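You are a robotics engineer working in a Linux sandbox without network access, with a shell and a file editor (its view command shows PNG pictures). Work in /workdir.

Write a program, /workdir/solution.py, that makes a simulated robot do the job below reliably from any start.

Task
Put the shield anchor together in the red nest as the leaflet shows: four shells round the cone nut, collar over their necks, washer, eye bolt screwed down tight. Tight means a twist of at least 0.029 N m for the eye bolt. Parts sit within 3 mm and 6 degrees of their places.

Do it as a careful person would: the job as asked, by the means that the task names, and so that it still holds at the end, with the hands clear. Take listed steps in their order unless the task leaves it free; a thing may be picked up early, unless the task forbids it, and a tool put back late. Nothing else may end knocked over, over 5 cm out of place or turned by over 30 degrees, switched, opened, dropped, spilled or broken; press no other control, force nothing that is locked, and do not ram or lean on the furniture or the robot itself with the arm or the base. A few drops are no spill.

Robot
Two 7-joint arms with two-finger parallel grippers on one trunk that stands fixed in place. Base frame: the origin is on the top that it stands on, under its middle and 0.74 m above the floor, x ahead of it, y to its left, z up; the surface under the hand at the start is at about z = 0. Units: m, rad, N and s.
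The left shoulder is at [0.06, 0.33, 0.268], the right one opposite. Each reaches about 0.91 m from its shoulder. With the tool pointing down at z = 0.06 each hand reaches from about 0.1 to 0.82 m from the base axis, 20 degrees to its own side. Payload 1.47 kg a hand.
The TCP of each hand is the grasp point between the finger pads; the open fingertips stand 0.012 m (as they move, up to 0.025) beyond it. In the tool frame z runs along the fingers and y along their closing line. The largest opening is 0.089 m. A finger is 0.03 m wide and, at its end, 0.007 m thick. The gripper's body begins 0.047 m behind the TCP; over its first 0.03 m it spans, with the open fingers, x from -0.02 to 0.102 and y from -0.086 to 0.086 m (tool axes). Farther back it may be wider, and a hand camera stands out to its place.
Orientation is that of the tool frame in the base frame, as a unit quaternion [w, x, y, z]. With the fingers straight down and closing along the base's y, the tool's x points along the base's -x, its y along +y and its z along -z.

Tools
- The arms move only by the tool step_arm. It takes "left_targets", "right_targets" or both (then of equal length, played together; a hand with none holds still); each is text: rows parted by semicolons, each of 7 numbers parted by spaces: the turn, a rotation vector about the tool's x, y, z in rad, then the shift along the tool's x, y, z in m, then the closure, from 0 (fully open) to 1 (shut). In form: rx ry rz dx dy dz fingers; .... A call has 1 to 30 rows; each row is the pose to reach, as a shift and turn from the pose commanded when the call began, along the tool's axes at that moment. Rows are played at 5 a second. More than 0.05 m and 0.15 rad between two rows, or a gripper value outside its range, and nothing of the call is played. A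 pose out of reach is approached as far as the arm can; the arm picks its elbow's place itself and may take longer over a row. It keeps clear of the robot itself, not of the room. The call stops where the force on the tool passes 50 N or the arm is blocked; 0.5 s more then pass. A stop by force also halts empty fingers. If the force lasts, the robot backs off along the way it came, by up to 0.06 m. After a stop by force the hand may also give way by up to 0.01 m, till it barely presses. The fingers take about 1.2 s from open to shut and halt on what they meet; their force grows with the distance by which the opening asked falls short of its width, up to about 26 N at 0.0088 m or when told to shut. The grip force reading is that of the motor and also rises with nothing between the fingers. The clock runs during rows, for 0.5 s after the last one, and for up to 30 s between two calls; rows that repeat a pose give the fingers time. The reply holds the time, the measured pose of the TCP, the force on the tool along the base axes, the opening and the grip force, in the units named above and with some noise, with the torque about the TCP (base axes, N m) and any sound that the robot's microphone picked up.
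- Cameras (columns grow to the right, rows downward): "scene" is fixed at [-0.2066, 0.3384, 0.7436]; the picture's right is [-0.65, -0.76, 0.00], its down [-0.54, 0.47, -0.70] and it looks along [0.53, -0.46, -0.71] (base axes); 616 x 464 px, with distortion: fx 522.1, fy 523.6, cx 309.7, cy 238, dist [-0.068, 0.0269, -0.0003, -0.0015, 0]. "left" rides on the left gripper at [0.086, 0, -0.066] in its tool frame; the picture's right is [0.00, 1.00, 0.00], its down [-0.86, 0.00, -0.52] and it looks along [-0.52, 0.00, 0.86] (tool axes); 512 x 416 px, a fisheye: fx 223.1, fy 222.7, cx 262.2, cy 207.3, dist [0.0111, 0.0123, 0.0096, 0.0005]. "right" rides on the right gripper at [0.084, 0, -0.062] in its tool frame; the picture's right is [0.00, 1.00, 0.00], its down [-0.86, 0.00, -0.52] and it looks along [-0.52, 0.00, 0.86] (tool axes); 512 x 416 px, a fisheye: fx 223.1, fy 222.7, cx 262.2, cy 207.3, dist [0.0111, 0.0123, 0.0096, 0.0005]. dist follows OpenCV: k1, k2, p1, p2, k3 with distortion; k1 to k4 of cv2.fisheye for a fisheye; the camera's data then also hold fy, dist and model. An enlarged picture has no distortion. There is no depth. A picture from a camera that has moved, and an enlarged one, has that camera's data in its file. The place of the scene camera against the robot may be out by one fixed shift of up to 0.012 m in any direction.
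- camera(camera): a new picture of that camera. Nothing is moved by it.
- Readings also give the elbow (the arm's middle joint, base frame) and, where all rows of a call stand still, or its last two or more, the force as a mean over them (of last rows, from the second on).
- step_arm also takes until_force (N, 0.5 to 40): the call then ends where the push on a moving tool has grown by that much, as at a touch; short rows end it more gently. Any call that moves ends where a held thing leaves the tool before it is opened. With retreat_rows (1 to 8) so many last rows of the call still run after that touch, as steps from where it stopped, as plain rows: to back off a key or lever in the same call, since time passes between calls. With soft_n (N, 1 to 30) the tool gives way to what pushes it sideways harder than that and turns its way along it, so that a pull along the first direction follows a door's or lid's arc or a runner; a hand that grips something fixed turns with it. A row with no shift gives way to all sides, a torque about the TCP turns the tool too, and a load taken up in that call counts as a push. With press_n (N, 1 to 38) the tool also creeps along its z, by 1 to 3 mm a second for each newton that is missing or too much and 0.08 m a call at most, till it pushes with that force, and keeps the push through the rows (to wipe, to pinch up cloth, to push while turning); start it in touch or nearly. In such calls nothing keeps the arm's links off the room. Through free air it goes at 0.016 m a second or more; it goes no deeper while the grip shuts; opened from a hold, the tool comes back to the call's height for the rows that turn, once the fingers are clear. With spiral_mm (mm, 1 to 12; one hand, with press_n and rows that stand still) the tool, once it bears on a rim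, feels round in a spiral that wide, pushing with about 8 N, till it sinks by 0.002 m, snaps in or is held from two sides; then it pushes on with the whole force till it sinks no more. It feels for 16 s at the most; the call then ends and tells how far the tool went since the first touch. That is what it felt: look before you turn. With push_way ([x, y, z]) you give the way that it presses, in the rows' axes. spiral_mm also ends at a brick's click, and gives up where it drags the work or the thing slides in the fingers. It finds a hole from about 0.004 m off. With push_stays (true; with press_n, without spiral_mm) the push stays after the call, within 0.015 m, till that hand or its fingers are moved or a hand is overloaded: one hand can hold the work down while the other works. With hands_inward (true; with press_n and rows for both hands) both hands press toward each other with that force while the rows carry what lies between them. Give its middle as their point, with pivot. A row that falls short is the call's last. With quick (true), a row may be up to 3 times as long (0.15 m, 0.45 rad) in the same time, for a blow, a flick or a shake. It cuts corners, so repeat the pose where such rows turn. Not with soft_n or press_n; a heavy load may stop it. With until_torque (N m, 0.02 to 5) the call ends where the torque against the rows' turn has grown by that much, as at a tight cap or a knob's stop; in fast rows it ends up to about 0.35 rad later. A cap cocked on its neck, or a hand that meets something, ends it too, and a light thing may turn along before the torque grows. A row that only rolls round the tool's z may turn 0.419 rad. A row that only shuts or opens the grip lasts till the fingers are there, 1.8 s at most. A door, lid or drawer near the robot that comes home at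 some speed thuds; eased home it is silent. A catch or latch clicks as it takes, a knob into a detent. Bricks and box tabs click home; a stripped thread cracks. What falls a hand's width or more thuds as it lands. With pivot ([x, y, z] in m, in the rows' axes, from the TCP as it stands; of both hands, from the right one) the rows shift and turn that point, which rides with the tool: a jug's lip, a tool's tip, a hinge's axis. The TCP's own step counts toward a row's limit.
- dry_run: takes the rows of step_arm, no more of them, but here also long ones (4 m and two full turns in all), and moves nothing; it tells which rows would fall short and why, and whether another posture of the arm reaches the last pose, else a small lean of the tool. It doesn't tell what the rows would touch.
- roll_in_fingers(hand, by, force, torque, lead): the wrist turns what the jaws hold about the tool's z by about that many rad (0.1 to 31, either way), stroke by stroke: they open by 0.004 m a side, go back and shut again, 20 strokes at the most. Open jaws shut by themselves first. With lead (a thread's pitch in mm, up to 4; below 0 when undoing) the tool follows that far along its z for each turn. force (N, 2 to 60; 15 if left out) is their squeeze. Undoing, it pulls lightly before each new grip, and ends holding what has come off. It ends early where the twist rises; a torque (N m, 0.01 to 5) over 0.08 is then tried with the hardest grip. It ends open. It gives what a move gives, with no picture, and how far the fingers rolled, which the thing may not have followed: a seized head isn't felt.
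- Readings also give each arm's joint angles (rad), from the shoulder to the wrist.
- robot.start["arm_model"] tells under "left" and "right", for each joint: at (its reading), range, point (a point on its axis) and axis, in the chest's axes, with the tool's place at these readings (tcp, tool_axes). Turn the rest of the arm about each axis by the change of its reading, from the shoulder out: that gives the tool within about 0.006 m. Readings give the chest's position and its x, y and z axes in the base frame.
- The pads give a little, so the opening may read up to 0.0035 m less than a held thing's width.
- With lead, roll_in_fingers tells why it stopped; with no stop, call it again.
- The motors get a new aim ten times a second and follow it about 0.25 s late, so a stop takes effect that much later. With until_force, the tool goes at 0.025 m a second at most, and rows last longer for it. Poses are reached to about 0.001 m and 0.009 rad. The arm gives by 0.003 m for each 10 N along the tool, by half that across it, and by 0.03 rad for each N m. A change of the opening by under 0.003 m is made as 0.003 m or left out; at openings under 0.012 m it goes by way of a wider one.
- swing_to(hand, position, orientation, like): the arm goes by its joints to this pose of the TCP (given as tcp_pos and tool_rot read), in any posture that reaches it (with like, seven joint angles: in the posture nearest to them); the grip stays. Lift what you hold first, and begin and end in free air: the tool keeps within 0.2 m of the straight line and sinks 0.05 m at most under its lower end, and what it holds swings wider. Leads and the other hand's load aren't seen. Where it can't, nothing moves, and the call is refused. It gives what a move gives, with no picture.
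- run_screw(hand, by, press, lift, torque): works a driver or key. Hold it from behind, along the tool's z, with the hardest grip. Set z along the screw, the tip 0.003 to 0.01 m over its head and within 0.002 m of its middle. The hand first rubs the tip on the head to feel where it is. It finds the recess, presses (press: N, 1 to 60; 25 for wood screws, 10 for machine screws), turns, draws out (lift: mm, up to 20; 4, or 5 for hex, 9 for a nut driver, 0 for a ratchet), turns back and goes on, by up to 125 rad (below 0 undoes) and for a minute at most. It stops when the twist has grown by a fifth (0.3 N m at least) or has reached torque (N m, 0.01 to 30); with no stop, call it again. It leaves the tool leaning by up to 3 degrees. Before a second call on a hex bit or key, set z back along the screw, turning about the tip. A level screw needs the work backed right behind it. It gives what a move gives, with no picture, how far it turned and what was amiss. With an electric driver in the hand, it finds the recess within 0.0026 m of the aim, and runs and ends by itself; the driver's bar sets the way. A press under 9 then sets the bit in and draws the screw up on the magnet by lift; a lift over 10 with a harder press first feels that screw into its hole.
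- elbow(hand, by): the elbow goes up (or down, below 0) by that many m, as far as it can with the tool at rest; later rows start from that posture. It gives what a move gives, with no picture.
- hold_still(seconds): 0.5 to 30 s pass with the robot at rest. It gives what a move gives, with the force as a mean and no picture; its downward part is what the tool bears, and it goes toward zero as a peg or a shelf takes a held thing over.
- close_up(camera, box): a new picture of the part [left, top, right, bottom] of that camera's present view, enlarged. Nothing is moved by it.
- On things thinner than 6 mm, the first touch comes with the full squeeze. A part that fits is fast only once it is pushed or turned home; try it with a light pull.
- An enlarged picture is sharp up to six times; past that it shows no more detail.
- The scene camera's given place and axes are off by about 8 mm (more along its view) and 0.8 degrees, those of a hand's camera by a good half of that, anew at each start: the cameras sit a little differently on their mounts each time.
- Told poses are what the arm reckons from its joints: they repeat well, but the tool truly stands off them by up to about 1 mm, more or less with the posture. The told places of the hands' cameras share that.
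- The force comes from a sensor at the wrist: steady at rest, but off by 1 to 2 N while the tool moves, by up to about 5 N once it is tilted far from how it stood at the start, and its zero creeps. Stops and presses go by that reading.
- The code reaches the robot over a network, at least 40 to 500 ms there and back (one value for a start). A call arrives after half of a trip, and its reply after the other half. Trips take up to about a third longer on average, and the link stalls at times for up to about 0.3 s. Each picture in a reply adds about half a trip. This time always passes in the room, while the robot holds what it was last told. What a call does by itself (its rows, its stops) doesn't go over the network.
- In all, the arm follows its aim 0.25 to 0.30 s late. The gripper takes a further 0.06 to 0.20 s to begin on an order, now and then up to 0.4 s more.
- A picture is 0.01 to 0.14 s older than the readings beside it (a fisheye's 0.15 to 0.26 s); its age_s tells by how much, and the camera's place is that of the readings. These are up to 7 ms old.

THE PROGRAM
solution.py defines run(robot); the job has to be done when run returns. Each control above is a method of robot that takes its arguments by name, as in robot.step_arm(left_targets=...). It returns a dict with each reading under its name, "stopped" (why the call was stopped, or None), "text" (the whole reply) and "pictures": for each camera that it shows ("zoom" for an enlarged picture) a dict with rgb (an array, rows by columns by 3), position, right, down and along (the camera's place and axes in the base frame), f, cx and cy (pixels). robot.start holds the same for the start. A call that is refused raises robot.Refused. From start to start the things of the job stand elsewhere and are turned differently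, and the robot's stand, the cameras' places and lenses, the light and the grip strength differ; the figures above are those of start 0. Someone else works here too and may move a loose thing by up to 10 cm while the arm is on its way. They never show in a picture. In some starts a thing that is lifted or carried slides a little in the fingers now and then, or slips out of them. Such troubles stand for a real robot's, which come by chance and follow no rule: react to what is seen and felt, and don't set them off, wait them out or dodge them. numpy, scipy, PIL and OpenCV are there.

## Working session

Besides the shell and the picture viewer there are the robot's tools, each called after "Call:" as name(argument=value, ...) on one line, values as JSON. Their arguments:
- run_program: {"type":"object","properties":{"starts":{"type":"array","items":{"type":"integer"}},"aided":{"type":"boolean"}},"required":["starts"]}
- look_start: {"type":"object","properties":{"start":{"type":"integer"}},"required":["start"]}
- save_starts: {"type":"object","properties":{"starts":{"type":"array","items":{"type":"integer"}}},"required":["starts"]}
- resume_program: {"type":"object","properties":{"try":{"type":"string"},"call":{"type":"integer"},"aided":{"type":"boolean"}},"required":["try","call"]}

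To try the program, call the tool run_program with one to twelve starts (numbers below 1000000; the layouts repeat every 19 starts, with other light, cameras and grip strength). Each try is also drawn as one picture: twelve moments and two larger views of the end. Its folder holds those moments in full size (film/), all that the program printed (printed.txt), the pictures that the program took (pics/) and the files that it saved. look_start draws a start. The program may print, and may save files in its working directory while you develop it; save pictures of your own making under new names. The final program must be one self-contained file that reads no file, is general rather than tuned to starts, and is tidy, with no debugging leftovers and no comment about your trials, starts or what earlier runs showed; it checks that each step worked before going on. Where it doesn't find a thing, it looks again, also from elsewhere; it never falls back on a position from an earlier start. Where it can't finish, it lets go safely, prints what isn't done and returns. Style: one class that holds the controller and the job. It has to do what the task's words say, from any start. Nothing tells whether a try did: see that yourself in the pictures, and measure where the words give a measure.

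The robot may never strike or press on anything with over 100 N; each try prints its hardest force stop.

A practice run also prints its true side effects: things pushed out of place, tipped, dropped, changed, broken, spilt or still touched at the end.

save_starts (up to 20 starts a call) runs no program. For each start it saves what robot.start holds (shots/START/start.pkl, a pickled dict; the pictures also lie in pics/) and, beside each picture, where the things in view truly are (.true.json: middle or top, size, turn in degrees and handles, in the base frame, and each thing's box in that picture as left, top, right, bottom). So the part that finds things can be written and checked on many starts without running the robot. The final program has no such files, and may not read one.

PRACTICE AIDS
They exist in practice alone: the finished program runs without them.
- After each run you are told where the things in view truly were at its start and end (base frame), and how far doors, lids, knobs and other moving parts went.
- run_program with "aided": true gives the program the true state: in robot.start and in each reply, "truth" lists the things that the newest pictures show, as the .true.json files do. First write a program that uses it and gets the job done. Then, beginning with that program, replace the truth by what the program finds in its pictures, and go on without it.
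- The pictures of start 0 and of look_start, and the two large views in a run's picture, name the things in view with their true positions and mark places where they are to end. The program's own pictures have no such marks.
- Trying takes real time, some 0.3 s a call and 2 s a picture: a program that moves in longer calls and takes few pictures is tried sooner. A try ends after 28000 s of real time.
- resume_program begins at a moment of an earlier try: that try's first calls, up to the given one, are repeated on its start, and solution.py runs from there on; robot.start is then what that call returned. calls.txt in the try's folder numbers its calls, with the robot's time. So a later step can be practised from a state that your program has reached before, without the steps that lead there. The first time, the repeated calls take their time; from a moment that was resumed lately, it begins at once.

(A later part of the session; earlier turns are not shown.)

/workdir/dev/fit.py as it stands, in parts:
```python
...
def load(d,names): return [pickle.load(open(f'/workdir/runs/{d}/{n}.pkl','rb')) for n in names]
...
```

```bash
cd /workdir && cat src/p3_vision.py; cat build.sh dev/tail.py dev/hooks.py; ls dev runs | head -80
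```

```text
# ---------------------------------------------------------------------------- pictures

def camera_pose(picture):
    left, _, right = np.linalg.svd(np.array([picture[key] for key in ('right', 'down', 'along')]).T)
    pose = frame(1000 * np.array(picture['position']))
    pose[:3, :3] = left @ right
    return pose


def project(lens, camera, points):
    """The pixels at which a camera in this pose shows the points."""
    x, y, z = np.moveaxis(carry(inverse(camera), points), -1, 0)
    side = np.maximum(np.hypot(x, y), 1e-9)
    angle = np.minimum(np.arctan2(side, z), 1.5)
    if lens.get('model') == 'fisheye':
        scale = angle * np.polyval([*lens['dist'][::-1], 1], angle ** 2) / side
    else:
        scale = np.tan(angle) / side
    return np.stack([lens['cx'] + lens['f'] * x * scale,
                     lens['cy'] + lens.get('fy', lens['f']) * y * scale], -1)


def features(rgb):
    """Brightness, redness and yellowness, as logarithms so that the exposure drops out."""
    red, green, blue = np.moveaxis(np.log(cv2.GaussianBlur(rgb.astype(np.float32), (0, 0), 0.8) + 20), -1, 0)
    return np.dstack([(red + green + blue) / 3, 2 * (red - green), 2 * (green - blue)])


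def inside(view, pixels, margin=4):
    size = np.array(view.image.shape[1::-1])
    return np.all((pixels > margin) & (pixels < size - 1 - margin), -1)


def outline(edges, eye):
    """The edge points as they show from the eye, which is given in the shape's own axes."""
    place, along, radius = edges[:, :3], edges[:, 3:6], edges[:, 6:]
    towards = eye[..., None, :] - place
    towards -= along * np.sum(towards * along, -1, keepdims=True)
    lean = np.clip(radius / norm(towards, axis=-1, keepdims=True), -1, 1)
    towards = unit(towards)
    return place + radius * (lean * towards + np.sqrt(1 - lean ** 2) * np.cross(along, towards))


def hidden(things, eye, points):
    """Which of the points the things hide from the eye."""
    steps = np.cumsum(np.minimum(0.4 * 1.2 ** np.arange(48), 6))
    reach = np.minimum(steps, norm(eye - points, axis=1)[:, None] - 30)
    samples = points[:, None] + unit(eye - points)[:, None] * reach[..., None]
    return distance_to(things, samples, 0).min(1) < -0.15


def visible_edges(thing, view, others=()):
    eye = view.camera[:3, 3]
    points = carry(thing.pose, outline(thing.shape.edges, carry(inverse(thing.pose), eye)))
    shown = inside(view, project(view.lens, view.camera, points))
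    shown[shown] = ~hidden([thing, *others], eye, points[shown])
    return thing.shape.edges[shown]


def edge_pixels(view, edges, pose):
    """Place, pixel and normal in the picture of each edge point, for a pose or a stack of them."""
    eye = (inverse(pose) @ view.camera)[..., :3, 3]
    local = outline(edges, eye)
    points = carry(pose, local)
    pixels = project(view.lens, view.camera, points)
    along = unit(project(view.lens, view.camera, carry(pose, local + 0.1 * edges[:, 3:6])) - pixels)
    return points, pixels, along[..., ::-1] * (1, -1)


def nearest_edge(image, pixels, normals, reach):
    """Offset along each normal, in pixels, and weight of the likeliest edge within the reach."""
    offsets = np.arange(-reach - 1, reach + 1.01, 0.5)
    across = pixels[:, None] + normals[:, None] * offsets[:, None]
    along = normals[:, None, ::-1] * (1, -1)
    profile = np.mean([cv2.remap(image, (across + step * along).astype(np.float32), None, cv2.INTER_LINEAR,
                                 borderMode=cv2.BORDER_REPLICATE) for step in (-2, 0, 2)], 0)
    slope = norm(profile[:, 2:] - profile[:, :-2], axis=2)
    before, middle, after, offsets = slope[:, :-2], slope[:, 1:-1], slope[:, 2:], offsets[2:-2]
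    merit = ((middle >= before) & (middle >= after)) * np.sqrt(middle) * np.exp(-0.7 * (offsets / reach) ** 2)
    best = np.arange(len(pixels)), merit.argmax(1)
    bend = np.minimum(before[best] - 2 * middle[best] + after[best], -1e-6)
    offset = offsets[best[1]] + np.clip(0.25 * (before[best] - after[best]) / bend, -0.5, 0.5)
    return offset, np.clip((middle[best] - 0.015) / 0.06, 0, 1) * (merit[best] > 0)


def fit(things, views, reaches, others=()):
    """Moves the things so that their edges fall on those in the views.

    A thing gives way by about its slack, three lengths and three angles in the frame that
    it names as its axes, and each view by about its drift. The reaches say, round by round,
    how far in mm to look for an edge. Each thing is told its match: the share of its
    visible edges that were found. The views are given back as shifted.
    """
    count = 6 * len(things)
    stiffness = np.concatenate([thing.slack for thing in things] + [[view.drift] * 3 for view in views]) ** -2.0
    total = np.zeros(len(stiffness))
    pivots = [thing.axes.copy() for thing in things]
    starts = [thing.pose.copy() for thing in things]
    views = [Record(**{**vars(view), 'camera': view.camera.copy()}) for view in views]
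    for thing in things:
        thing.match = thing.seen = 0
    for reach in reaches:
        rows = []
        for j, view in enumerate(views):
            for i, thing in enumerate(things):
                edges = visible_edges(thing, view, [*things[:i], *things[i + 1:], *others, *view.hands])
                if not len(edges):
                    continue
                points, pixels, normals = edge_pixels(view, edges, thing.pose)
                moves = project(view.lens, view.camera, points + 0.01 * np.eye(3)[:, None]) - pixels
                pull = np.sum(moves * normals, -1).T / 0.01
                scale = np.median(norm(pull, axis=1))
                span = np.clip(round(reach * scale), 2, 40)
                offset, weight = nearest_edge(view.image, pixels, normals, span)
                axes, centre = pivots[i][:3, :3], carry(pivots[i], total[6 * i:6 * i + 3])
                slopes = np.zeros((len(points), len(total)))
                slopes[:, 6 * i:6 * i + 6] = np.c_[pull @ axes, np.cross(points - centre, pull) @ axes]
                slopes[:, count + 3 * j:count + 3 * j + 3] = -pull
                one = np.ones(len(points))
                rows.append((slopes, offset, weight, one * max(0.7, span / 5), one * max(1.0, 0.3 * scale), one * i))
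        if not rows:
            break
        slopes, offset, weight, width, tolerance, owner = (np.concatenate(column) for column in zip(*rows))
        step = np.zeros(len(total))
        for _ in range(10):
            trust = weight / (1 + ((offset - slopes @ step) / width) ** 2) / (2 * width) ** 2
            step = np.linalg.solve(slopes.T @ (slopes * trust[:, None]) + np.diag(stiffness),
                                   slopes.T @ (trust * offset) - stiffness * total)
        total += step
        for j, view in enumerate(views):
            view.camera[:3, 3] += step[count + 3 * j:count + 3 * j + 3]
        found = (abs(offset - slopes @ step) < tolerance) & (weight > 0.15)
        for i, thing in enumerate(things):
            change = frame(total[6 * i:6 * i + 3], total[6 * i + 3:6 * i + 6])
            thing.pose = pivots[i] @ change @ inverse(pivots[i]) @ starts[i]
            thing.seen = np.sum(owner == i)
            thing.match = found[owner == i].sum() / max(thing.seen, 1)
    return views


def edge_field(view, blur):
    """Per pixel, how clear an edge is near, with its direction as twice the angle."""
    blur = 1.5 ** max(0, round(np.log(blur) / np.log(1.5)))
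    if blur not in view.fields:
        slope = cv2.Sobel(view.image, -1, 1, 0) + 1j * cv2.Sobel(view.image, -1, 0, 1)
        field = np.sum(slope ** 2, 2) / 64
        field = np.dstack([field.real, field.imag]) / (abs(field)[..., None] + 0.03 ** 2)
        view.fields[blur] = cv2.GaussianBlur(field, (0, 0), blur) * np.hypot(1, blur / 1.5)
    return view.fields[blur]


def look_up(view, image, pixels):
    """The image's values at the pixels, and zero outside the picture."""
    shown = inside(view, pixels, 1)
    column, row = np.moveaxis(np.where(shown[..., None], pixels + 0.5, 0).astype(int), -1, 0)
    values = image[row, column]
    values[~shown] = 0
    return values


def edge_score(poses, views, edges, blur):
    """For each pose, how well the edges given per view lie on edges there, to within the blur in mm."""
    score = np.zeros(len(poses))
    for view, some in zip(views, edges):
        if len(some):
            points, pixels, normals = edge_pixels(view, some[::len(some) // 120 + 1], poses)
            scale = view.lens['f'] / norm(points[0].mean(0) - view.camera[:3, 3])
            field = look_up(view, edge_field(view, blur * scale), pixels)
            x, y = np.moveaxis(normals, -1, 0)
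            score += np.mean(field[..., 0] * (x * x - y * y) + field[..., 1] * 2 * x * y, 1)
    return score


def align(item, views, others=()):
    """Brings a thing near its edges from as far off as its slack, by trying ever closer poses."""
    random = np.random.default_rng(0)
    edges = [visible_edges(item, view, [*others, *view.hands]) for view in views]
    blur = max(item.slack[:3].max(), item.slack[3:5].max() * item.kind.size / 2)
    twists = np.zeros((1, 6))
    for share in (1, 0.5, 0.25, 0.12):
        twists = np.vstack([twists, random.choice(twists, 300) + random.normal(0, share * item.slack, (300, 6))])
        poses = item.axes @ frame(twists[:, :3], twists[:, 3:]) @ inverse(item.axes) @ item.pose
        score = edge_score(poses, views, edges, 0.3 * share * blur)
        order = np.argsort(0.004 * np.sum((twists / item.slack) ** 2, 1) - score / len(views))
        twists = twists[order[:12]]
    item.pose = poses[order[0]]


def colour_map(view, colour, others):
    """Per pixel of a wide view: 1 for that colour, -1 for the bare table, 0 for the rest and the others."""
    pixels = project(view.lens, view.camera, grid(np.arange(50, 400, 10), np.arange(-420, 420, 10), [0]))
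    samples = look_up(view, view.image, pixels)
    table = np.median(samples[samples[:, 0] > 0.85 * np.percentile(samples[:, 0], 90)], 0)
    bright, red, yellow = np.moveaxis(view.image - table, -1, 0)
    own = red > 0.6 if colour == 'red' else (red > 0.11) & (red < 0.7)
    bare = (abs(red) < 0.07) & (yellow > -0.15) & (bright > -0.7)
    covered = np.zeros(own.shape, np.uint8)
    covered[round(0.78 * len(covered)):] = 1                      # the gripper's own body
    for item in others:
        pixels = edge_pixels(view, item.shape.edges, item.pose)[1]
        cv2.fillConvexPoly(covered, cv2.convexHull(np.round(pixels).astype(np.int32)), 1)
    return (own * 1.0 - bare) * (cv2.dilate(covered, np.ones((3, 3))) == 0)


def evidence(views, maps, points):
    """From -1 to 1: whether the views agree that something of the maps' colour is at the points."""
    votes = np.array([look_up(view, image, project(view.lens, view.camera, points))
                      for view, image in zip(views, maps)])
    return np.clip((votes.sum(0) + np.minimum(votes, 0).sum(0)) / np.maximum(abs(votes).sum(0), 2), -1, 1)


def brass_patches(views, others):
    """Places on the table, each as an array of cells, at which some small unknown brass thing lies."""
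    maps = [colour_map(view, 'brass', others) for view in views]
    cells = np.stack(np.meshgrid(np.arange(-150, 650, 3.0), np.arange(-500, 520, 3.0), indexing='ij'), -1)
    taken = np.zeros(cells.shape[:2], bool)
    for height in (4, 17):
        points = np.dstack([cells, np.full(taken.shape, height)])
        taken |= (evidence(views, maps, points) > 0.55) & (distance_to(others, points, 4) > 3)
    count, labels = cv2.connectedComponents(cv2.dilate(taken.astype(np.uint8), np.ones((5, 5))))
    return [cells[labels == label] for label in range(1, count) if 6 < taken[labels == label].sum() < 900]


def refine(item, views, others):
    """Fits a thing that is roughly known, first as it lies and then with leave to tilt."""
    step = item.kind.step
    align(loosened(item, step, 0.002, step / item.kind.size, 0.2), views, others)
    fit([loosened(item, step, 0.002, 0.2, 0.2)], views, (step, step / 2, step / 3), others)
    if hasattr(item.kind, 'seat') and item.match > 0.25:
        tilted = Record(**vars(item))
        align(loosened(tilted, 2, 4 / item.kind.size), views, others)
        fit([loosened(tilted, 2, 0.2)], views, (2, 1.5, 1), others)
        if tilted.match > item.match + 0.04:
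            vars(item).update(vars(tilted))
    return item


def guesses(sort, cells, views, others):
    """Ways in which such a thing may lie over the cells, and how well each agrees with the colours seen."""
    if sort.colour is None:
        poses = np.concatenate([frame(np.c_[cells, 0 * cells[:, 0]], (0, 0, heading))
                                for heading in np.arange(*sort.headings, sort.step / sort.size)])
        return poses, np.zeros(len(poses))
    maps = [colour_map(view, sort.colour, others) for view in views]
    poses = [np.zeros((0, 4, 4))]
    for rest in sort.rests:
        core = carry(rest, sort.body)
        core = core[np.argmin(norm(core[:, :2], axis=1) + 0.5 * core[:, 2])]
        points = np.c_[cells, np.full(len(cells), core[2])]
        points = points[evidence(views, maps, points) > 0.2]
        round_part = sort.round and abs(rest[2, 2]) > 0.9
        headings = [0] if round_part else np.arange(*sort.headings, 1.5 * sort.step / sort.size)
        poses += [frame(points, (0, 0, heading)) @ frame(-core) @ rest for heading in headings]
    poses = np.concatenate(poses)
    for samples, keep in ((4, 10000), (12, 1500)):
        poses = poses[np.argsort(-evidence(views, maps, carry(poses, sort.body[:samples])).mean(1))[:keep]]
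    body, halo = carry(poses, sort.body), carry(poses, sort.halo)
    score = np.where(distance_to(others, body, 0) < -1, -1, evidence(views, maps, body)).mean(1)
    score -= 0.5 * ((evidence(views, maps, halo) > 0.5) & (halo[..., 2] > 0)).mean(1)
    keep = np.argsort(-score)[:300]
    return poses[keep], score[keep]


def search(sort, cells, wide, close, others):
    """How such a thing best lies over the cells: guessed in the wide views, proved in the close ones."""
    poses, score = guesses(sort, cells, wide, others)
    found = []
    if len(poses):
        score += 2 * edge_score(poses, close, [sort.shape.edges] * len(close), sort.step / 2) / len(close)
    while len(found) < 4 and score.max(initial=0) > 0.1 and not any(item.match > 0.8 for item in found):
        best = poses[score.argmax()]
        found.append(refine(thing('', sort, best), close, others))
        found[-1].merit = found[-1].match + 0.3 * score.max()
        probe = sort.body[:, 2:] * (0, 0, 1) if sort.round else sort.body
        score[norm(carry(poses, probe) - carry(best, probe), axis=-1).mean(1) < 3 * sort.step] = 0
    return max(found, key=lambda item: item.merit, default=Record(match=0, merit=0))


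#!/bin/bash
# ./build.sh dev | final
cd /workdir; cat src/p[1-5]*.py > /tmp/sol.py
[ "$1" = dev ] && cat dev/tail.py >> /tmp/sol.py
python -m py_compile /tmp/sol.py && cp /tmp/sol.py solution.py && wc -l solution.py


# ===== development only =====
import os, sys, time, pickle, traceback
sys.path.insert(0,'/workdir')
np.set_printoptions(precision=1,suppress=True,linewidth=200)
_LOG=[None]; _T=[0]; _N=[0]; _TRUTH={}; _CALLS=[0]
def log(*a):
    if _LOG[0] is None: _LOG[0]=open('log.txt','w',buffering=1)
    print('%5.0f #%d'%(_T[0],_CALLS[0]),*a,file=_LOG[0])
def deg(T): return np.r_[T[:3,3],np.degrees(turn_of(T))]
def brief(t):
    if t.pose is None: return 'None'
    z=t.pose[:3,2]; return '%s tilt(%.1f %.1f %+d) hd%.0f m%.2f/%d'%(t.pose[:3,3],*np.degrees(np.arcsin(z[:2])),round(z[2]),np.degrees(heading_of(t.pose[:,0] if abs(z[2])>.7 else z)),t.match,getattr(t,'seen',0))
class Proxy:
    def __init__(s,robot): s._r=robot; s.start=robot.start; s.Refused=robot.Refused; s._f=open('replay.pkl','wb'); s._dump('start',{},robot.start)
    def _dump(s,name,kw,r):
        r=dict(r)
        if r.get('pictures'): r['pictures']={k:dict(p,rgb=cv2.imencode('.png',np.ascontiguousarray(p['rgb']))[1]) for k,p in r['pictures'].items()}
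        pickle.dump((name,kw,r),s._f); s._f.flush()
    def __getattr__(s,name):
        def call(**kw):
            _CALLS[0]+=1
            try: r=getattr(s._r,name)(**kw)
            except s.Refused as e: log('REFUSED',name,e); raise
            s._dump(name,kw,r); _T[0]=r.get('t',_T[0])
            if name=='dry_run' and 'fall short' in r['text']: log('   dry:',r['text'][:170])
            elif r.get('stopped'): log('   stop:',str(r['stopped'])[:120])
            for k,v in r.items():
                if 'sound' in k or 'heard' in k: log('   SOUND',k,v)
            return r
        return call
def draw(view,things,others=()):
    im=np.ascontiguousarray((255*(view.lens['rgb'][:,:,::-1]/255.)**.75).astype(np.uint8))
    for i,t in enumerate(things):
        e=visible_edges(t,view,[*[o for o in things if o is not t],*others,*view.hands])
        if len(e):
            for u in edge_pixels(view,e,t.pose)[1]: cv2.circle(im,(int(u[0]*16),int(u[1]*16)),14,[(0,255,0),(255,255,0),(255,0,255)][min(i,1+i%2)],-1,cv2.LINE_AA,4)
    return im
_last=[None]; _fit=fit
def fit(things,views,reaches,others=()):
    r=_fit(things,views,reaches,others); _last[0]=(things,r or views,others); return r
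def snap(tag,what=None):
    from mont import montage
    things,views,others=what or _last[0]; _N[0]+=1; os.makedirs('dbg',exist_ok=True)
    if views: montage([draw(v,things,others) for v in views],'dbg/%03d_%s.jpg'%(_N[0],tag.replace(' ','')),min(len(views),4),(512,512))
    return '[%d]'%_N[0]
def wrapm(name,after=None,before=None):
    f=getattr(AnchorFitter,name)
    def g(s,*a,**k):
        if before: before(s,*a,**k)
        try: r=f(s,*a,**k)
        except RuntimeError as e:
            if not getattr(e,'told',0): log('TROUBLE in',name,':',e,snap('trouble') if name in('locate',) else ''); e.told=1
            raise
        if after: after(s,r,*a,**k)
        return r
    setattr(AnchorFitter,name,g)
_search=search
def search(sort,cells,wide,close,others):
    r=_search(sort,cells,wide,close,others); n=[k for k,v in globals().items() if v is sort][0]
    if r.match>.3 and close is not wide: log('   search',n,brief(r),'M%.2f'%r.merit,snap('s'+n,([r],close,others)) if r.match>.45 else '')
    return r
def _sv(s,r,*a):
    for t in s.fixtures+s.parts: log('  ',t.name,brief(t))
wrapm('survey',_sv,lambda s,w:log('survey for',w.name))
wrapm('calibrate',lambda s,r,h:log('  cal',h.name,'%.2f'%_last[0][0][0].match,deg(inverse(h.told_mount)@h.mount)))
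wrapm('locate',lambda s,r,h,p,k:log('  locate',p.name,brief(_last[0][0][0]),snap('loc'+p.name)))
wrapm('choose',lambda s,r,*a:log('  plan',r.hand.name,'cost %.2f gap %.1f open %.0f'%(r.cost,r.gap,r.opening),'polar',polar(r.hand,r.poses[-1])*(1,57.3,1,57.3,57.3,57.3)))
def _si(s,r,h,p,axes,slack):
    log('  sight',p.name,brief(p),'nest',brief(s.nest),('slid %s'%deg(inverse(h.hold)@inverse(h.pose)@p.pose) if h.load else ''),snap('sight'+p.name))
    log('      tops',*['%s/%.2f'%(carry(t.pose,t.kind.top[0])-s.nest.pose[:3,3],t.match) for t in s.stack() if t is not p])
wrapm('sight',_si)
wrapm('feel',lambda s,r,h,g,*a:r and log('  touched; to go',g[:3,3]-h.pose[:3,3],'tcp z %.1f'%h.pose[2,3]))
wrapm('take',lambda s,r,p,e,hs:log('  took',p.name,e,s.holder(p).name,'w%.1f'%s.holder(p).held_width))
wrapm('release',None,lambda s,h,r:log('  release',h.name,brief(h.load) if h.load else '','F',h.force))
wrapm('install',None,lambda s,p:log('INSTALL',p.name))
for _n in ('travel','put_in','hand_over','check_seated','play'): wrapm(_n)
exec(open('/workdir/dev/hooks.py').read())
def run(robot):
    t0=time.time()
    try: main(Proxy(robot))
    except Exception: log(traceback.format_exc()); print(traceback.format_exc()[-600:])
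    print('t=%.0f real=%.0f cpu=%.0f'%(_T[0],time.time()-t0,time.process_time()))
def main(robot): AnchorFitter(robot).run()
dev:
__pycache__
base.py
cal_fing.py
cal_nest.py
chroma.py
collect.py
fit.py
hooks.py
lib.py
m_fing.py
m_finger2.py
m_leaf.py
m_nest.py
m_nest2.py
m_paper.py
m_parts.py
m_pole.py
m_pole2.py
m_shell.py
m_top.py
nest.pkl
nest2.pkl
rp.py
showset.py
t_plan.py
t_search.py
tail.py

runs:
002_start7
003_start7
004_start2
005_start2
006_start2
007_start2
008_start2
009_start2
010_start2
011_start2
012_start2
013_start2
014_start2
015_start0
015_start18
015_start5
016_start1
016_start2
016_start3
016_start4
016_start6
016_start7
016_start8
016_start9
017_start10
017_start11
017_start12
017_start13
017_start14
017_start15
017_start16
017_start17
017_start9
018_start2
019_start2
019_start5
```

View /workdir/start0/pics/000_scene.png

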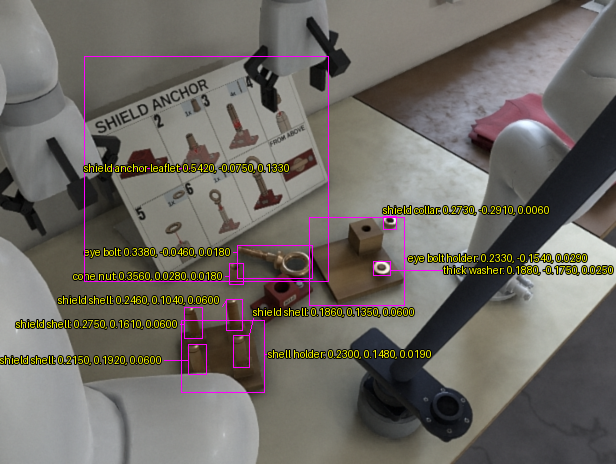

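```bash
cd /workdir && ls runs/019_start2 runs/019_start5; tail -25 runs/019_start2/log.txt; tail -22 runs/019_start5/log.txt; cat start0/pics/000_scene.true.json 2>/dev/null | head -5; ls shots | head -30; python - <<'E'
import json
d=json.load(open('/workdir/shots/0/pics/000_scene.true.json'))
print(json.dumps(d)[:3500])
E
```

```text
runs/019_start2:
calls.txt
dbg
film
film.png
log.txt
pics
printed.txt
replay.pkl
solution.py

runs/019_start5:
calls.txt
dbg
film
film.png
log.txt
pics
printed.txt
replay.pkl
solution.py
  424 #285       tops [ 0.1  0.4 47.8]/0.40 [  8.3  -0.2 109.9]/0.96 [ -8.7   0.2 109.3]/0.83 [ -0.5   8.4 109.8]/0.83 [  0.3  -7.9 109.7]/0.79 [  0.1  -0.4 111.3]/0.75
  431 #287   release right [315.1  44.7 111.1] tilt(-0.1 0.0 +1) hd-105 m0.90/126 F [ 0.  -0.2  2.5]
  434 #292   sight washer [316.   45.3 111.3] tilt(-0.6 -0.1 +1) hd-108 m0.80/308 nest [315.4  45.3   0.2] tilt(-0.0 -0.0 +1) hd0 m0.80/449  [32]
  434 #292       tops [ 0.3  0.4 48.1]/0.67 [  8.6  -0.2 110.2]/0.84 [ -8.8   0.1 109.9]/0.70 [ -0.9   8.2 110.1]/0.80 [ -0.   -8.3 110.1]/0.74 [  0.3  -0.2 111.9]/0.68
  434 #292 INSTALL eye bolt
  434 #293    dry: left hand would fall short: row 13, 14, 15 (row 13: the arm would meet the other arm; short by 0.065 m and 0.0 rad; no clear posture reaches the last pose from here; it d
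  434 #294   plan right cost 9.20 gap 4.5 open 23 polar [397.8  19.6  32.6 176.4  -0.   -0. ]
  449 #298   locate eye bolt [ 414.1 -201.5   17.7] tilt(-73.4 -16.6 +0) hd-163 m0.61/184 [33]
  449 #299   plan right cost 9.17 gap 4.3 open 23 polar [395.8  19.8  32.5 176.9   0.    0.6]
  460 #306   locate eye bolt [ 413.9 -201.7   17.6] tilt(-73.5 -16.5 +0) hd-163 m0.68/170 [34]
  471 #313   took eye bolt side right w14.8
  471 #314   plan right cost 1.01 gap 30.0 open 0 polar [260.6  42.8 364.1  -0.   -0.  -77.4]
  479 #317   plan left cost 0.51 gap 12.8 open 27 polar [487.3 -52.9 412.9  26.2 -12.5  -1.1]
  484 #321   locate eye bolt [346.1 -65.3 354.9] tilt(10.6 8.7 +1) hd143 m0.82/337 [35]
  484 #322   plan left cost 0.32 gap 18.6 open 27 polar [487.3 -52.5 412.1  16.2 -13.8  -0.4]
  494 #330   locate eye bolt [345.7 -65.2 354.4] tilt(10.5 8.6 +1) hd143 m0.83/268 [36]
  502 #335   release right [345.8 -65.  354.4] tilt(10.6 8.7 +1) hd143 m0.00/0 F [ 0.3 -1.2 -2.1]
  505 #337   took eye bolt top left w12.3
  512 #339 TROUBLE in travel : the right hand fell short of its goal 
  513 #340 TROUBLE in travel : the right hand fell short of its goal 
  514 #341 TROUBLE in travel : the right hand fell short of its goal 
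  515 #342 TROUBLE in travel : the right hand fell short of its goal 
  517 #343 TROUBLE in travel : the right hand fell short of its goal 
  518 #344 TROUBLE in travel : the right hand fell short of its goal 
  518 #344 TROUBLE in install : the eye bolt could not be put in 
  634 #410       tops [-1.9 -1.2 47.6]/0.50 [  8.4  -0.2 109.9]/0.83 [ -8.    0.1 110.7]/0.71 [ -3.5   8.2 109.3]/0.66 [ -0.4  -8.6 109.5]/0.66
  634 #410 INSTALL washer
  634 #411   plan right cost 0.87 gap 6.4 open 45 polar [265.4  15.1  42.4  12.9   0.   -0.1]
  648 #414   locate washer [ 315.9 -261.1   22.7] tilt(-0.0 -0.1 +1) hd-108 m0.98/116 [42]
  648 #415   plan right cost 0.71 gap 6.2 open 45 polar [265.   15.1  42.3  11.5   0.1  -0.1]
  658 #421   locate washer [ 314.9 -262.6   22.7] tilt(0.9 0.4 +1) hd-108 m0.96/112 [43]
  669 #428   took washer top right w29.7
  669 #429   plan right cost 0.17 gap 30.0 open 0 polar [411.5  52.1 131.5 -82.   -0.    0. ]
  672 #431   plan left cost 1.37 gap 30.0 open 89 polar [390.  -22.5 271.2  82.5  -0.   -0. ]
  675 #435   sight washer [313.1  -6.2 137.2] tilt(1.2 -0.5 +1) hd-165 m0.99/108 nest [314.4  -5.2   0.5] tilt(-0.1 -0.1 +1) hd-0 m0.67/480 slid [ 0.3  1.2 -0.  -0.7 -0.9 -0.9] [44]
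  675 #435       tops [-2.  -1.1 47.5]/1.00 [  8.9   0.5 109.7]/0.80 [ -7.4   0.2 110.6]/0.70 [ -2.5   7.9 109.4]/0.54 [  0.   -8.3 109.4]/0.85 [  0.1   0.2 111.7]/0.61
  684 #439   release right [314.4  -4.6 110.4] tilt(0.1 -0.1 +1) hd-165 m0.99/108 F [-0.2 -0.4  0.8]
  687 #444   sight washer [315.9  -4.8 111.8] tilt(-0.3 -0.1 +1) hd-165 m0.88/326 nest [316.3  -5.    0.5] tilt(-0.1 -0.1 +1) hd-0 m0.83/508  [45]
  687 #444       tops [-2.3 -1.2 47.5]/0.50 [  8.4  -0.5 109.6]/0.94 [ -7.9   0.6 110.7]/0.85 [ -1.2   7.7 109.4]/0.77 [ -0.5  -8.7 109.3]/0.90 [ -0.4  -0.  111.7]/0.83
  687 #444 INSTALL eye bolt
  687 #444 TROUBLE in choose : no hand has a clear way there 
  687 #444 TROUBLE in choose : no hand has a clear way there 
  687 #444 TROUBLE in choose : no hand has a clear way there 
  687 #444 TROUBLE in choose : no hand has a clear way there 
  687 #444 TROUBLE in choose : no hand has a clear way there 
  687 #444 TROUBLE in choose : no hand has a clear way there 
  687 #444 TROUBLE in install : the eye bolt could not be put in 
0
1
10
11
12
13
14
15
16
17
18
2
3
4
5
6
7
8
9
{"time_s": 0.0, "things": [{"name": "cone nut", "centre": [0.356, 0.028, 0.018], "size": [0.026, 0.026, 0.035], "yaw": 122.0, "tilt": 0, "foot_top_z": [0.0, 0.035], "box": [229, 263, 243, 284]}, {"name": "shield shell", "centre": [0.215, 0.192, 0.06], "size": [0.007, 0.017, 0.092], "yaw": 153.0, "tilt": 0, "foot_top_z": [0.014, 0.106], "box": [188, 344, 206, 374]}, {"name": "shield shell", "centre": [0.186, 0.135, 0.06], "size": [0.007, 0.017, 0.092], "yaw": 153.0, "tilt": 0, "foot_top_z": [0.014, 0.106], "box": [233, 335, 249, 367]}, {"name": "shield shell", "centre": [0.275, 0.161, 0.06], "size": [0.007, 0.017, 0.092], "yaw": 153.0, "tilt": 0, "foot_top_z": [0.014, 0.106], "box": [184, 307,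 202, 338]}, {"name": "shield shell", "centre": [0.246, 0.104, 0.06], "size": [0.007, 0.017, 0.092], "yaw": 153.0, "tilt": 0, "foot_top_z": [0.014, 0.106], "box": [226, 299, 242, 330]}, {"name": "shield collar", "centre": [0.273, -0.291, 0.006], "size": [0.027, 0.027, 0.012], "yaw": 164.0, "tilt": 0, "foot_top_z": [0.0, 0.012], "box": [383, 216, 396, 229]}, {"name": "thick washer", "centre": [0.188, -0.175, 0.025], "size": [0.03, 0.03, 0.003], "yaw": -109.0, "tilt": 0, "foot_top_z": [0.023, 0.026], "box": [373, 261, 390, 275]}, {"name": "eye bolt", "centre": [0.338, -0.046, 0.018], "size": [0.061, 0.035, 0.147], "yaw": -61.0, "tilt": 90, "foot_top_z": [0.0, 0.035], "box": [237, 245, 312, 278]}, {"name": "shield anchor leaflet", "centre": [0.542, -0.075, 0.133], "size": [0.42, 0.193, 0.265], "yaw": -88.0, "tilt": 0, "foot_top_z": [0.0, 0.265], "box": [84, 56, 328, 281]}, {"name": "shell holder", "centre": [0.23, 0.148, 0.019], "size": [0.116, 0.124, 0.038], "yaw": -117.0, "tilt": 0, "foot_top_z": [0.0, 0.038], "box": [181, 320, 264, 392]}, {"name": "eye bolt holder", "centre": [0.233, -0.154, 0.029], "size": [0.132, 0.132, 0.058], "yaw": -109.0, "tilt": 0, "foot_top_z": [0.0, 0.058], "box": [309, 217, 404, 305]}]}
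```

```bash
cd /workdir && ls -t v | head -40; ls data | head; ls runs/00[2-9]* | head -80; cat runs/014_start2/solution.py | head -150
```

```text
a.png
s9.png
s8.png
s18.png
s17.png
s7.png
s16.png
s6.png
s15.png
s5.png
s4.png
s14.png
s3.png
s13.png
s12.png
s2.png
s1.png
s11.png
s0.png
s10.png
c.png
b.png
sc18.png
sc12.png
sc6.png
sc0.png
cal_fing.pkl
cal_nest.pkl
lay0.pkl
lay1.pkl
lay10.pkl
lay11.pkl
lay12.pkl
lay13.pkl
lay14.pkl
lay15.pkl
runs/002_start7:
bolt.png
calls.txt
film
film.png
holder.png
leaf.png
leaf12.png
leaf34.png
leaf56.png
leaf78.png
nest.png
nut.png
pics
printed.txt
shells.png
solution.py

runs/003_start7:
calls.txt
film
film.png
pics
printed.txt
solution.py
z1.png
z2.png
z3.png
z4.png
z5.png
z6.png

runs/004_start2:
pics

runs/005_start2:
calls.txt
film
film.png
pics
printed.txt
solution.py

runs/006_start2:
bh0.pkl
bh0.png
bh1.pkl
bh1.png
bh2.pkl
bh2.png
bolt0.pkl
bolt0.png
bolt1.pkl
bolt1.png
bolt2.pkl
bolt2.png
bore0.pkl
bore0.png
bore1.pkl
bore1.png
bore2.pkl
bore2.png
bore3.pkl
bore3.png
bore4.pkl
bore4.png
bore5.pkl
bore5.png
bore6.pkl
bore6.png
bore7.pkl
bore7.png
calls.txt
collar0.pkl
collar0.png
collar1.pkl
collar1.png
collar2.pkl
collar2.png
film
import sys; sys.path.insert(0,'/workdir/dev')
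from base import *
def run(robot):
    d=Dev(robot); h='right'; d.g[h]=1; lo=-5.45
    d.upd(robot.hold_still(seconds=0.5))
    N=np.array([0.31458,0.0449,0]); ny=np.radians(0.43)
    def truth():
        r=robot.camera(camera='right'); print([(t['name'][-6:],t['centre'][2],t['yaw']) for t in r['truth'] if t['name'] in('shield shell','cone nut','eye bolt','thick washer','shield collar')])
    def stroke(a,n,**k):
        r=d.rows(h,[[0,0,a*i/n,0,0,0.002*a*i/n/2/np.pi,1] for i in range(1,n+1)],**k); d.show(h,'stroke yaw %.1f'%np.degrees(yaw_of(d.pose(h)[1]))); return r
    z=0.18
    for k in range(9):
        d.grip(h,G(0.075)); 
        P,R=d.pose(h); a=(yaw_of(R)-lo)%(2*np.pi)+lo
        d.rows(h,[[0,0,-np.pi*i/8,0,0,0,G(0.075)] for i in range(1,9)]); z-=0.001
        d.move(h,N+[0,0,z]); settle(d,h,N+[0,0,z]); truth()
        d.grip(h,1); d.show(h,'regrip')
        r=stroke(np.pi,14,until_torque=0.06)
        if r['stopped']: break
    truth(); d.upd(robot.hold_still(seconds=1)); d.show(h)
    for k in range(8):
        stroke(0.05,2); truth()
    d.grip(h,G(0.075)); d.zoom(h,N+[0,0,0.11],0.05,'end'); truth()
```

View /workdir/runs/002_start7/leaf.png

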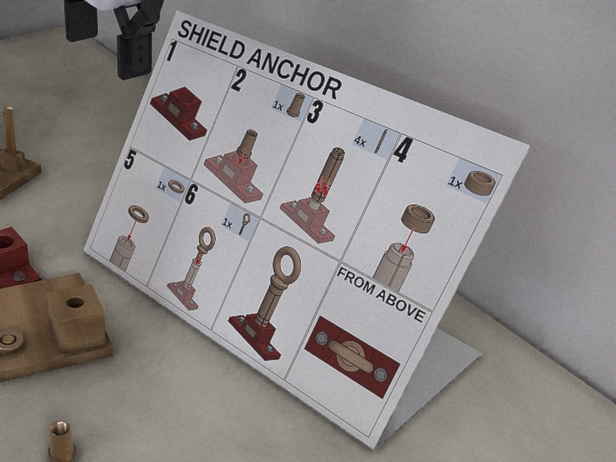

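View /workdir/runs/002_start7/leaf78.png

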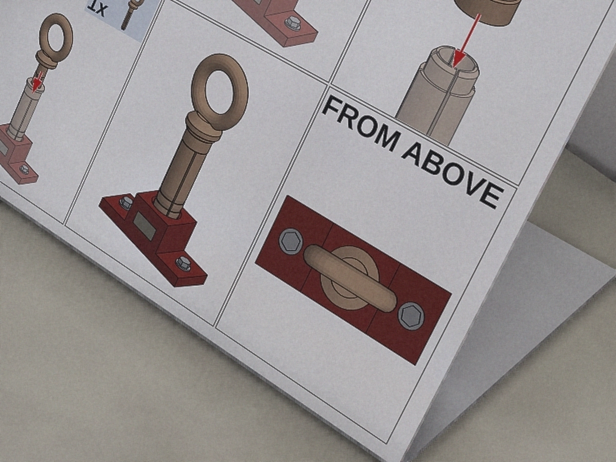

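```bash
cd /workdir && cat runs/014_start2/printed.txt | cut -c1-260 | tail -50
```

```text
regrip t 385.0 right [0.3147, 0.0445, 0.1788] F [0.4, -0.1, 0.0] T [0.05, 0.05, 0.01] w 0.0123
stroke yaw 134.5 t 388.7 right [0.3144, 0.0454, 0.1781] F [-0.6, 1.9, -0.2] T [0.15, 0.06, 0.01] w 0.0123
settle 3 [-0.22  0.2   0.2 ]
[(' shell', 0.063, 88.0), (' shell', 0.063, -178.0), (' shell', 0.063, -94.0), (' shell', 0.063, -4.0), ('collar', 0.105, -31.0), ('washer', 0.113, -82.0), ('e bolt', 0.113, -46.0)]
regrip t 399.7 right [0.3149, 0.0447, 0.1778] F [0.2, 0.4, 0.0] T [-0.03, 0.01, 0.0] w 0.0123
stroke yaw 134.4 t 403.2 right [0.3143, 0.0451, 0.177] F [-0.4, 1.9, 0.0] T [0.18, 0.12, 0.0] w 0.0123
settle 0 [-0.12 -0.2   0.3 ]
[(' shell', 0.063, 88.0), (' shell', 0.063, -179.0), (' shell', 0.063, -95.0), (' shell', 0.063, -5.0), ('collar', 0.105, -31.0), ('washer', 0.113, -83.0), ('e bolt', 0.112, 134.0)]
regrip t 410.9 right [0.3147, 0.0449, 0.1774] F [0.7, 0.0, 2.3] T [0.04, 0.02, -0.01] w 0.0123
stroke yaw 134.5 t 414.4 right [0.3143, 0.0447, 0.1765] F [0.0, 1.5, 0.3] T [0.21, -0.05, 0.0] w 0.0123
settle 1 [0.18 0.   0.2 ]
[(' shell', 0.063, 87.0), (' shell', 0.063, -179.0), (' shell', 0.063, -95.0), (' shell', 0.063, -5.0), ('collar', 0.105, -32.0), ('washer', 0.113, -83.0), ('e bolt', 0.111, -46.0)]
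regrip t 423.4 right [0.3144, 0.0449, 0.1757] F [0.2, 0.1, 0.0] T [0.03, 0.02, 0.01] w 0.0123
stroke yaw 134.5 t 426.9 right [0.3145, 0.0454, 0.1748] F [0.0, 0.5, 0.1] T [0.18, 0.11, 0.0] w 0.0123
settle 3 [ 0.88 -0.4   0.  ]
[(' shell', 0.063, 87.0), (' shell', 0.063, -179.0), (' shell', 0.063, -95.0), (' shell', 0.063, -5.0), ('collar', 0.105, -32.0), ('washer', 0.113, -83.0), ('e bolt', 0.11, 134.0)]
regrip t 439.1 right [0.3138, 0.0453, 0.175] F [0.1, 0.2, 0.1] T [0.0, 0.0, 0.01] w 0.0123
stroke yaw 134.5 t 442.7 right [0.3146, 0.0455, 0.1743] F [0.2, 1.1, 2.6] T [0.2, 0.13, -0.01] w 0.0123
settle 3 [ 0.78 -0.4  -0.6 ]
[(' shell', 0.063, 87.0), (' shell', 0.063, -179.0), (' shell', 0.063, -95.0), (' shell', 0.063, -5.0), ('collar', 0.105, -32.0), ('washer', 0.113, -83.0), ('e bolt', 0.109, -45.0)]
regrip t 455.1 right [0.3138, 0.0454, 0.1745] F [0.5, 0.2, -0.2] T [0.01, 0.06, 0.0] w 0.0123
stroke yaw 134.6 t 458.6 right [0.3141, 0.0458, 0.1735] F [-0.4, 0.8, 2.7] T [0.06, 0.02, -0.01] w 0.0123
settle 3 [-0.42 -0.4   0.4 ]
[(' shell', 0.063, 87.0), (' shell', 0.063, -179.0), (' shell', 0.063, -95.0), (' shell', 0.063, -5.0), ('collar', 0.105, -32.0), ('washer', 0.113, -83.0), ('e bolt', 0.108, 134.0)]
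regrip t 470.8 right [0.3147, 0.0449, 0.1726] F [0.5, 0.4, 0.1] T [-0.01, 0.08, 0.0] w 0.0123
stroke yaw 134.7 t 475.5 right [0.3148, 0.0453, 0.1722] F [-0.5, 0.9, -0.1] T [0.22, 0.1, 0.03] w 0.0123
settle 0 [-0.22 -0.2  -0.3 ]
[(' shell', 0.063, 5.0), (' shell', 0.063, 98.0), (' shell', 0.063, -178.0), (' shell', 0.063, -88.0), ('collar', 0.105, -114.0), ('washer', 0.112, -166.0), ('e bolt', 0.107, -45.0)]
regrip t 483.2 right [0.3149, 0.0451, 0.1713] F [0.2, 0.0, 0.1] T [-0.04, 0.04, 0.0] w 0.0123
STOP stopped in row 13 (right hand): the torque grew by the amount asked; t
stroke yaw 164.9 t 488.5 right [0.315, 0.0452, 0.1714] F [-0.1, -0.2, 0.5] T [-0.03, 0.02, -0.02] w 0.0123
[(' shell', 0.063, -144.0), (' shell', 0.063, -51.0), (' shell', 0.063, 34.0), (' shell', 0.063, 124.0), ('collar', 0.105, 97.0), ('washer', 0.112, 46.0), ('e bolt', 0.107, 165.0)]
 t 490.5 right [0.3149, 0.0453, 0.1714] F [0.3, -0.7, 0.0] T [-0.04, 0.02, 0.0] w 0.0123
stroke yaw 162.2 t 491.7 right [0.3146, 0.0455, 0.1714] F [-0.4, 0.2, 0.2] T [-0.03, 0.01, 0.01] w 0.0123
[(' shell', 0.063, -147.0), (' shell', 0.063, -53.0), (' shell', 0.063, 31.0), (' shell', 0.063, 121.0), ('collar', 0.105, 94.0), ('washer', 0.112, 43.0), ('e bolt', 0.107, 162.0)]
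stroke yaw 159.3 t 493.1 right [0.3148, 0.0455, 0.1714] F [0.3, 0.7, 0.1] T [-0.06, 0.02, 0.02] w 0.0123
[(' shell', 0.063, -150.0), (' shell', 0.063, -56.0), (' shell', 0.063, 28.0), (' shell', 0.063, 118.0), ('collar', 0.105, 91.0), ('washer', 0.112, 40.0), ('e bolt', 0.107, 159.0)]
stroke yaw 156.5 t 494.6 right [0.3147, 0.0454, 0.1714] F [0.1, 0.1, -0.2] T [-0.04, 0.01, 0.04] w 0.0123
[(' shell', 0.063, -152.0), (' shell', 0.063, -59.0), (' shell', 0.063, 25.0), (' shell', 0.063, 115.0), ('collar', 0.105, 88.0), ('washer', 0.112, 37.0), ('e bolt', 0.107, 156.0)]
stroke yaw 153.6 t 496.0 right [0.3147, 0.0455, 0.1714] F [0.2, -0.2, 0.1] T [-0.04, 0.06, 0.01] w 0.0123
[(' shell', 0.063, -155.0), (' shell', 0.063, -62.0), (' shell', 0.063, 23.0), (' shell', 0.063, 112.0), ('collar', 0.105, 86.0), ('washer', 0.112, 35.0), ('e bolt', 0.107, 154.0)]
stroke yaw 150.8 t 497.5 right [0.3146, 0.0454, 0.1714] F [0.0, 0.5, 0.1] T [-0.05, 0.02, 0.04] w 0.0123
[(' shell', 0.063, -158.0), (' shell', 0.063, -65.0), (' shell', 0.063, 20.0), (' shell', 0.063, 110.0), ('collar', 0.105, 83.0), ('washer', 0.112, 32.0), ('e bolt', 0.107, 151.0)]
stroke yaw 148.0 t 498.9 right [0.3146, 0.0454, 0.1714] F [0.2, -0.2, 0.2] T [-0.01, 0.04, 0.03] w 0.0123
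[(' shell', 0.063, -161.0), (' shell', 0.063, -67.0), (' shell', 0.063, 17.0), (' shell', 0.063, 107.0), ('collar', 0.105, 80.0), ('washer', 0.112, 29.0), ('e bolt', 0.107, 148.0)]
stroke yaw 145.1 t 500.3 right [0.3146, 0.0453, 0.1714] F [0.3, -0.3, 0.0] T [-0.02, 0.02, 0.03] w 0.0123
[(' shell', 0.063, -164.0), (' shell', 0.063, -70.0), (' shell', 0.063, 14.0), (' shell', 0.063, 104.0), ('collar', 0.105, 77.0), ('washer', 0.112, 26.0), ('e bolt', 0.107, 145.0)]
stroke yaw 142.4 t 501.8 right [0.3147, 0.0453, 0.1714] F [-0.1, -0.1, -0.3] T [0.0, 0.03, 0.03] w 0.0123
[(' shell', 0.063, -166.0), (' shell', 0.063, -73.0), (' shell', 0.063, 11.0), (' shell', 0.063, 101.0), ('collar', 0.105, 74.0), ('washer', 0.112, 23.0), ('e bolt', 0.107, 142.0)]
[(' shell', 0.063, -166.0), (' shell', 0.063, -73.0), (' shell', 0.063, 11.0), (' shell', 0.063, 101.0), ('collar', 0.105, 74.0), ('washer', 0.112, 23.0), ('e bolt', 0.107, 142.0)]
```

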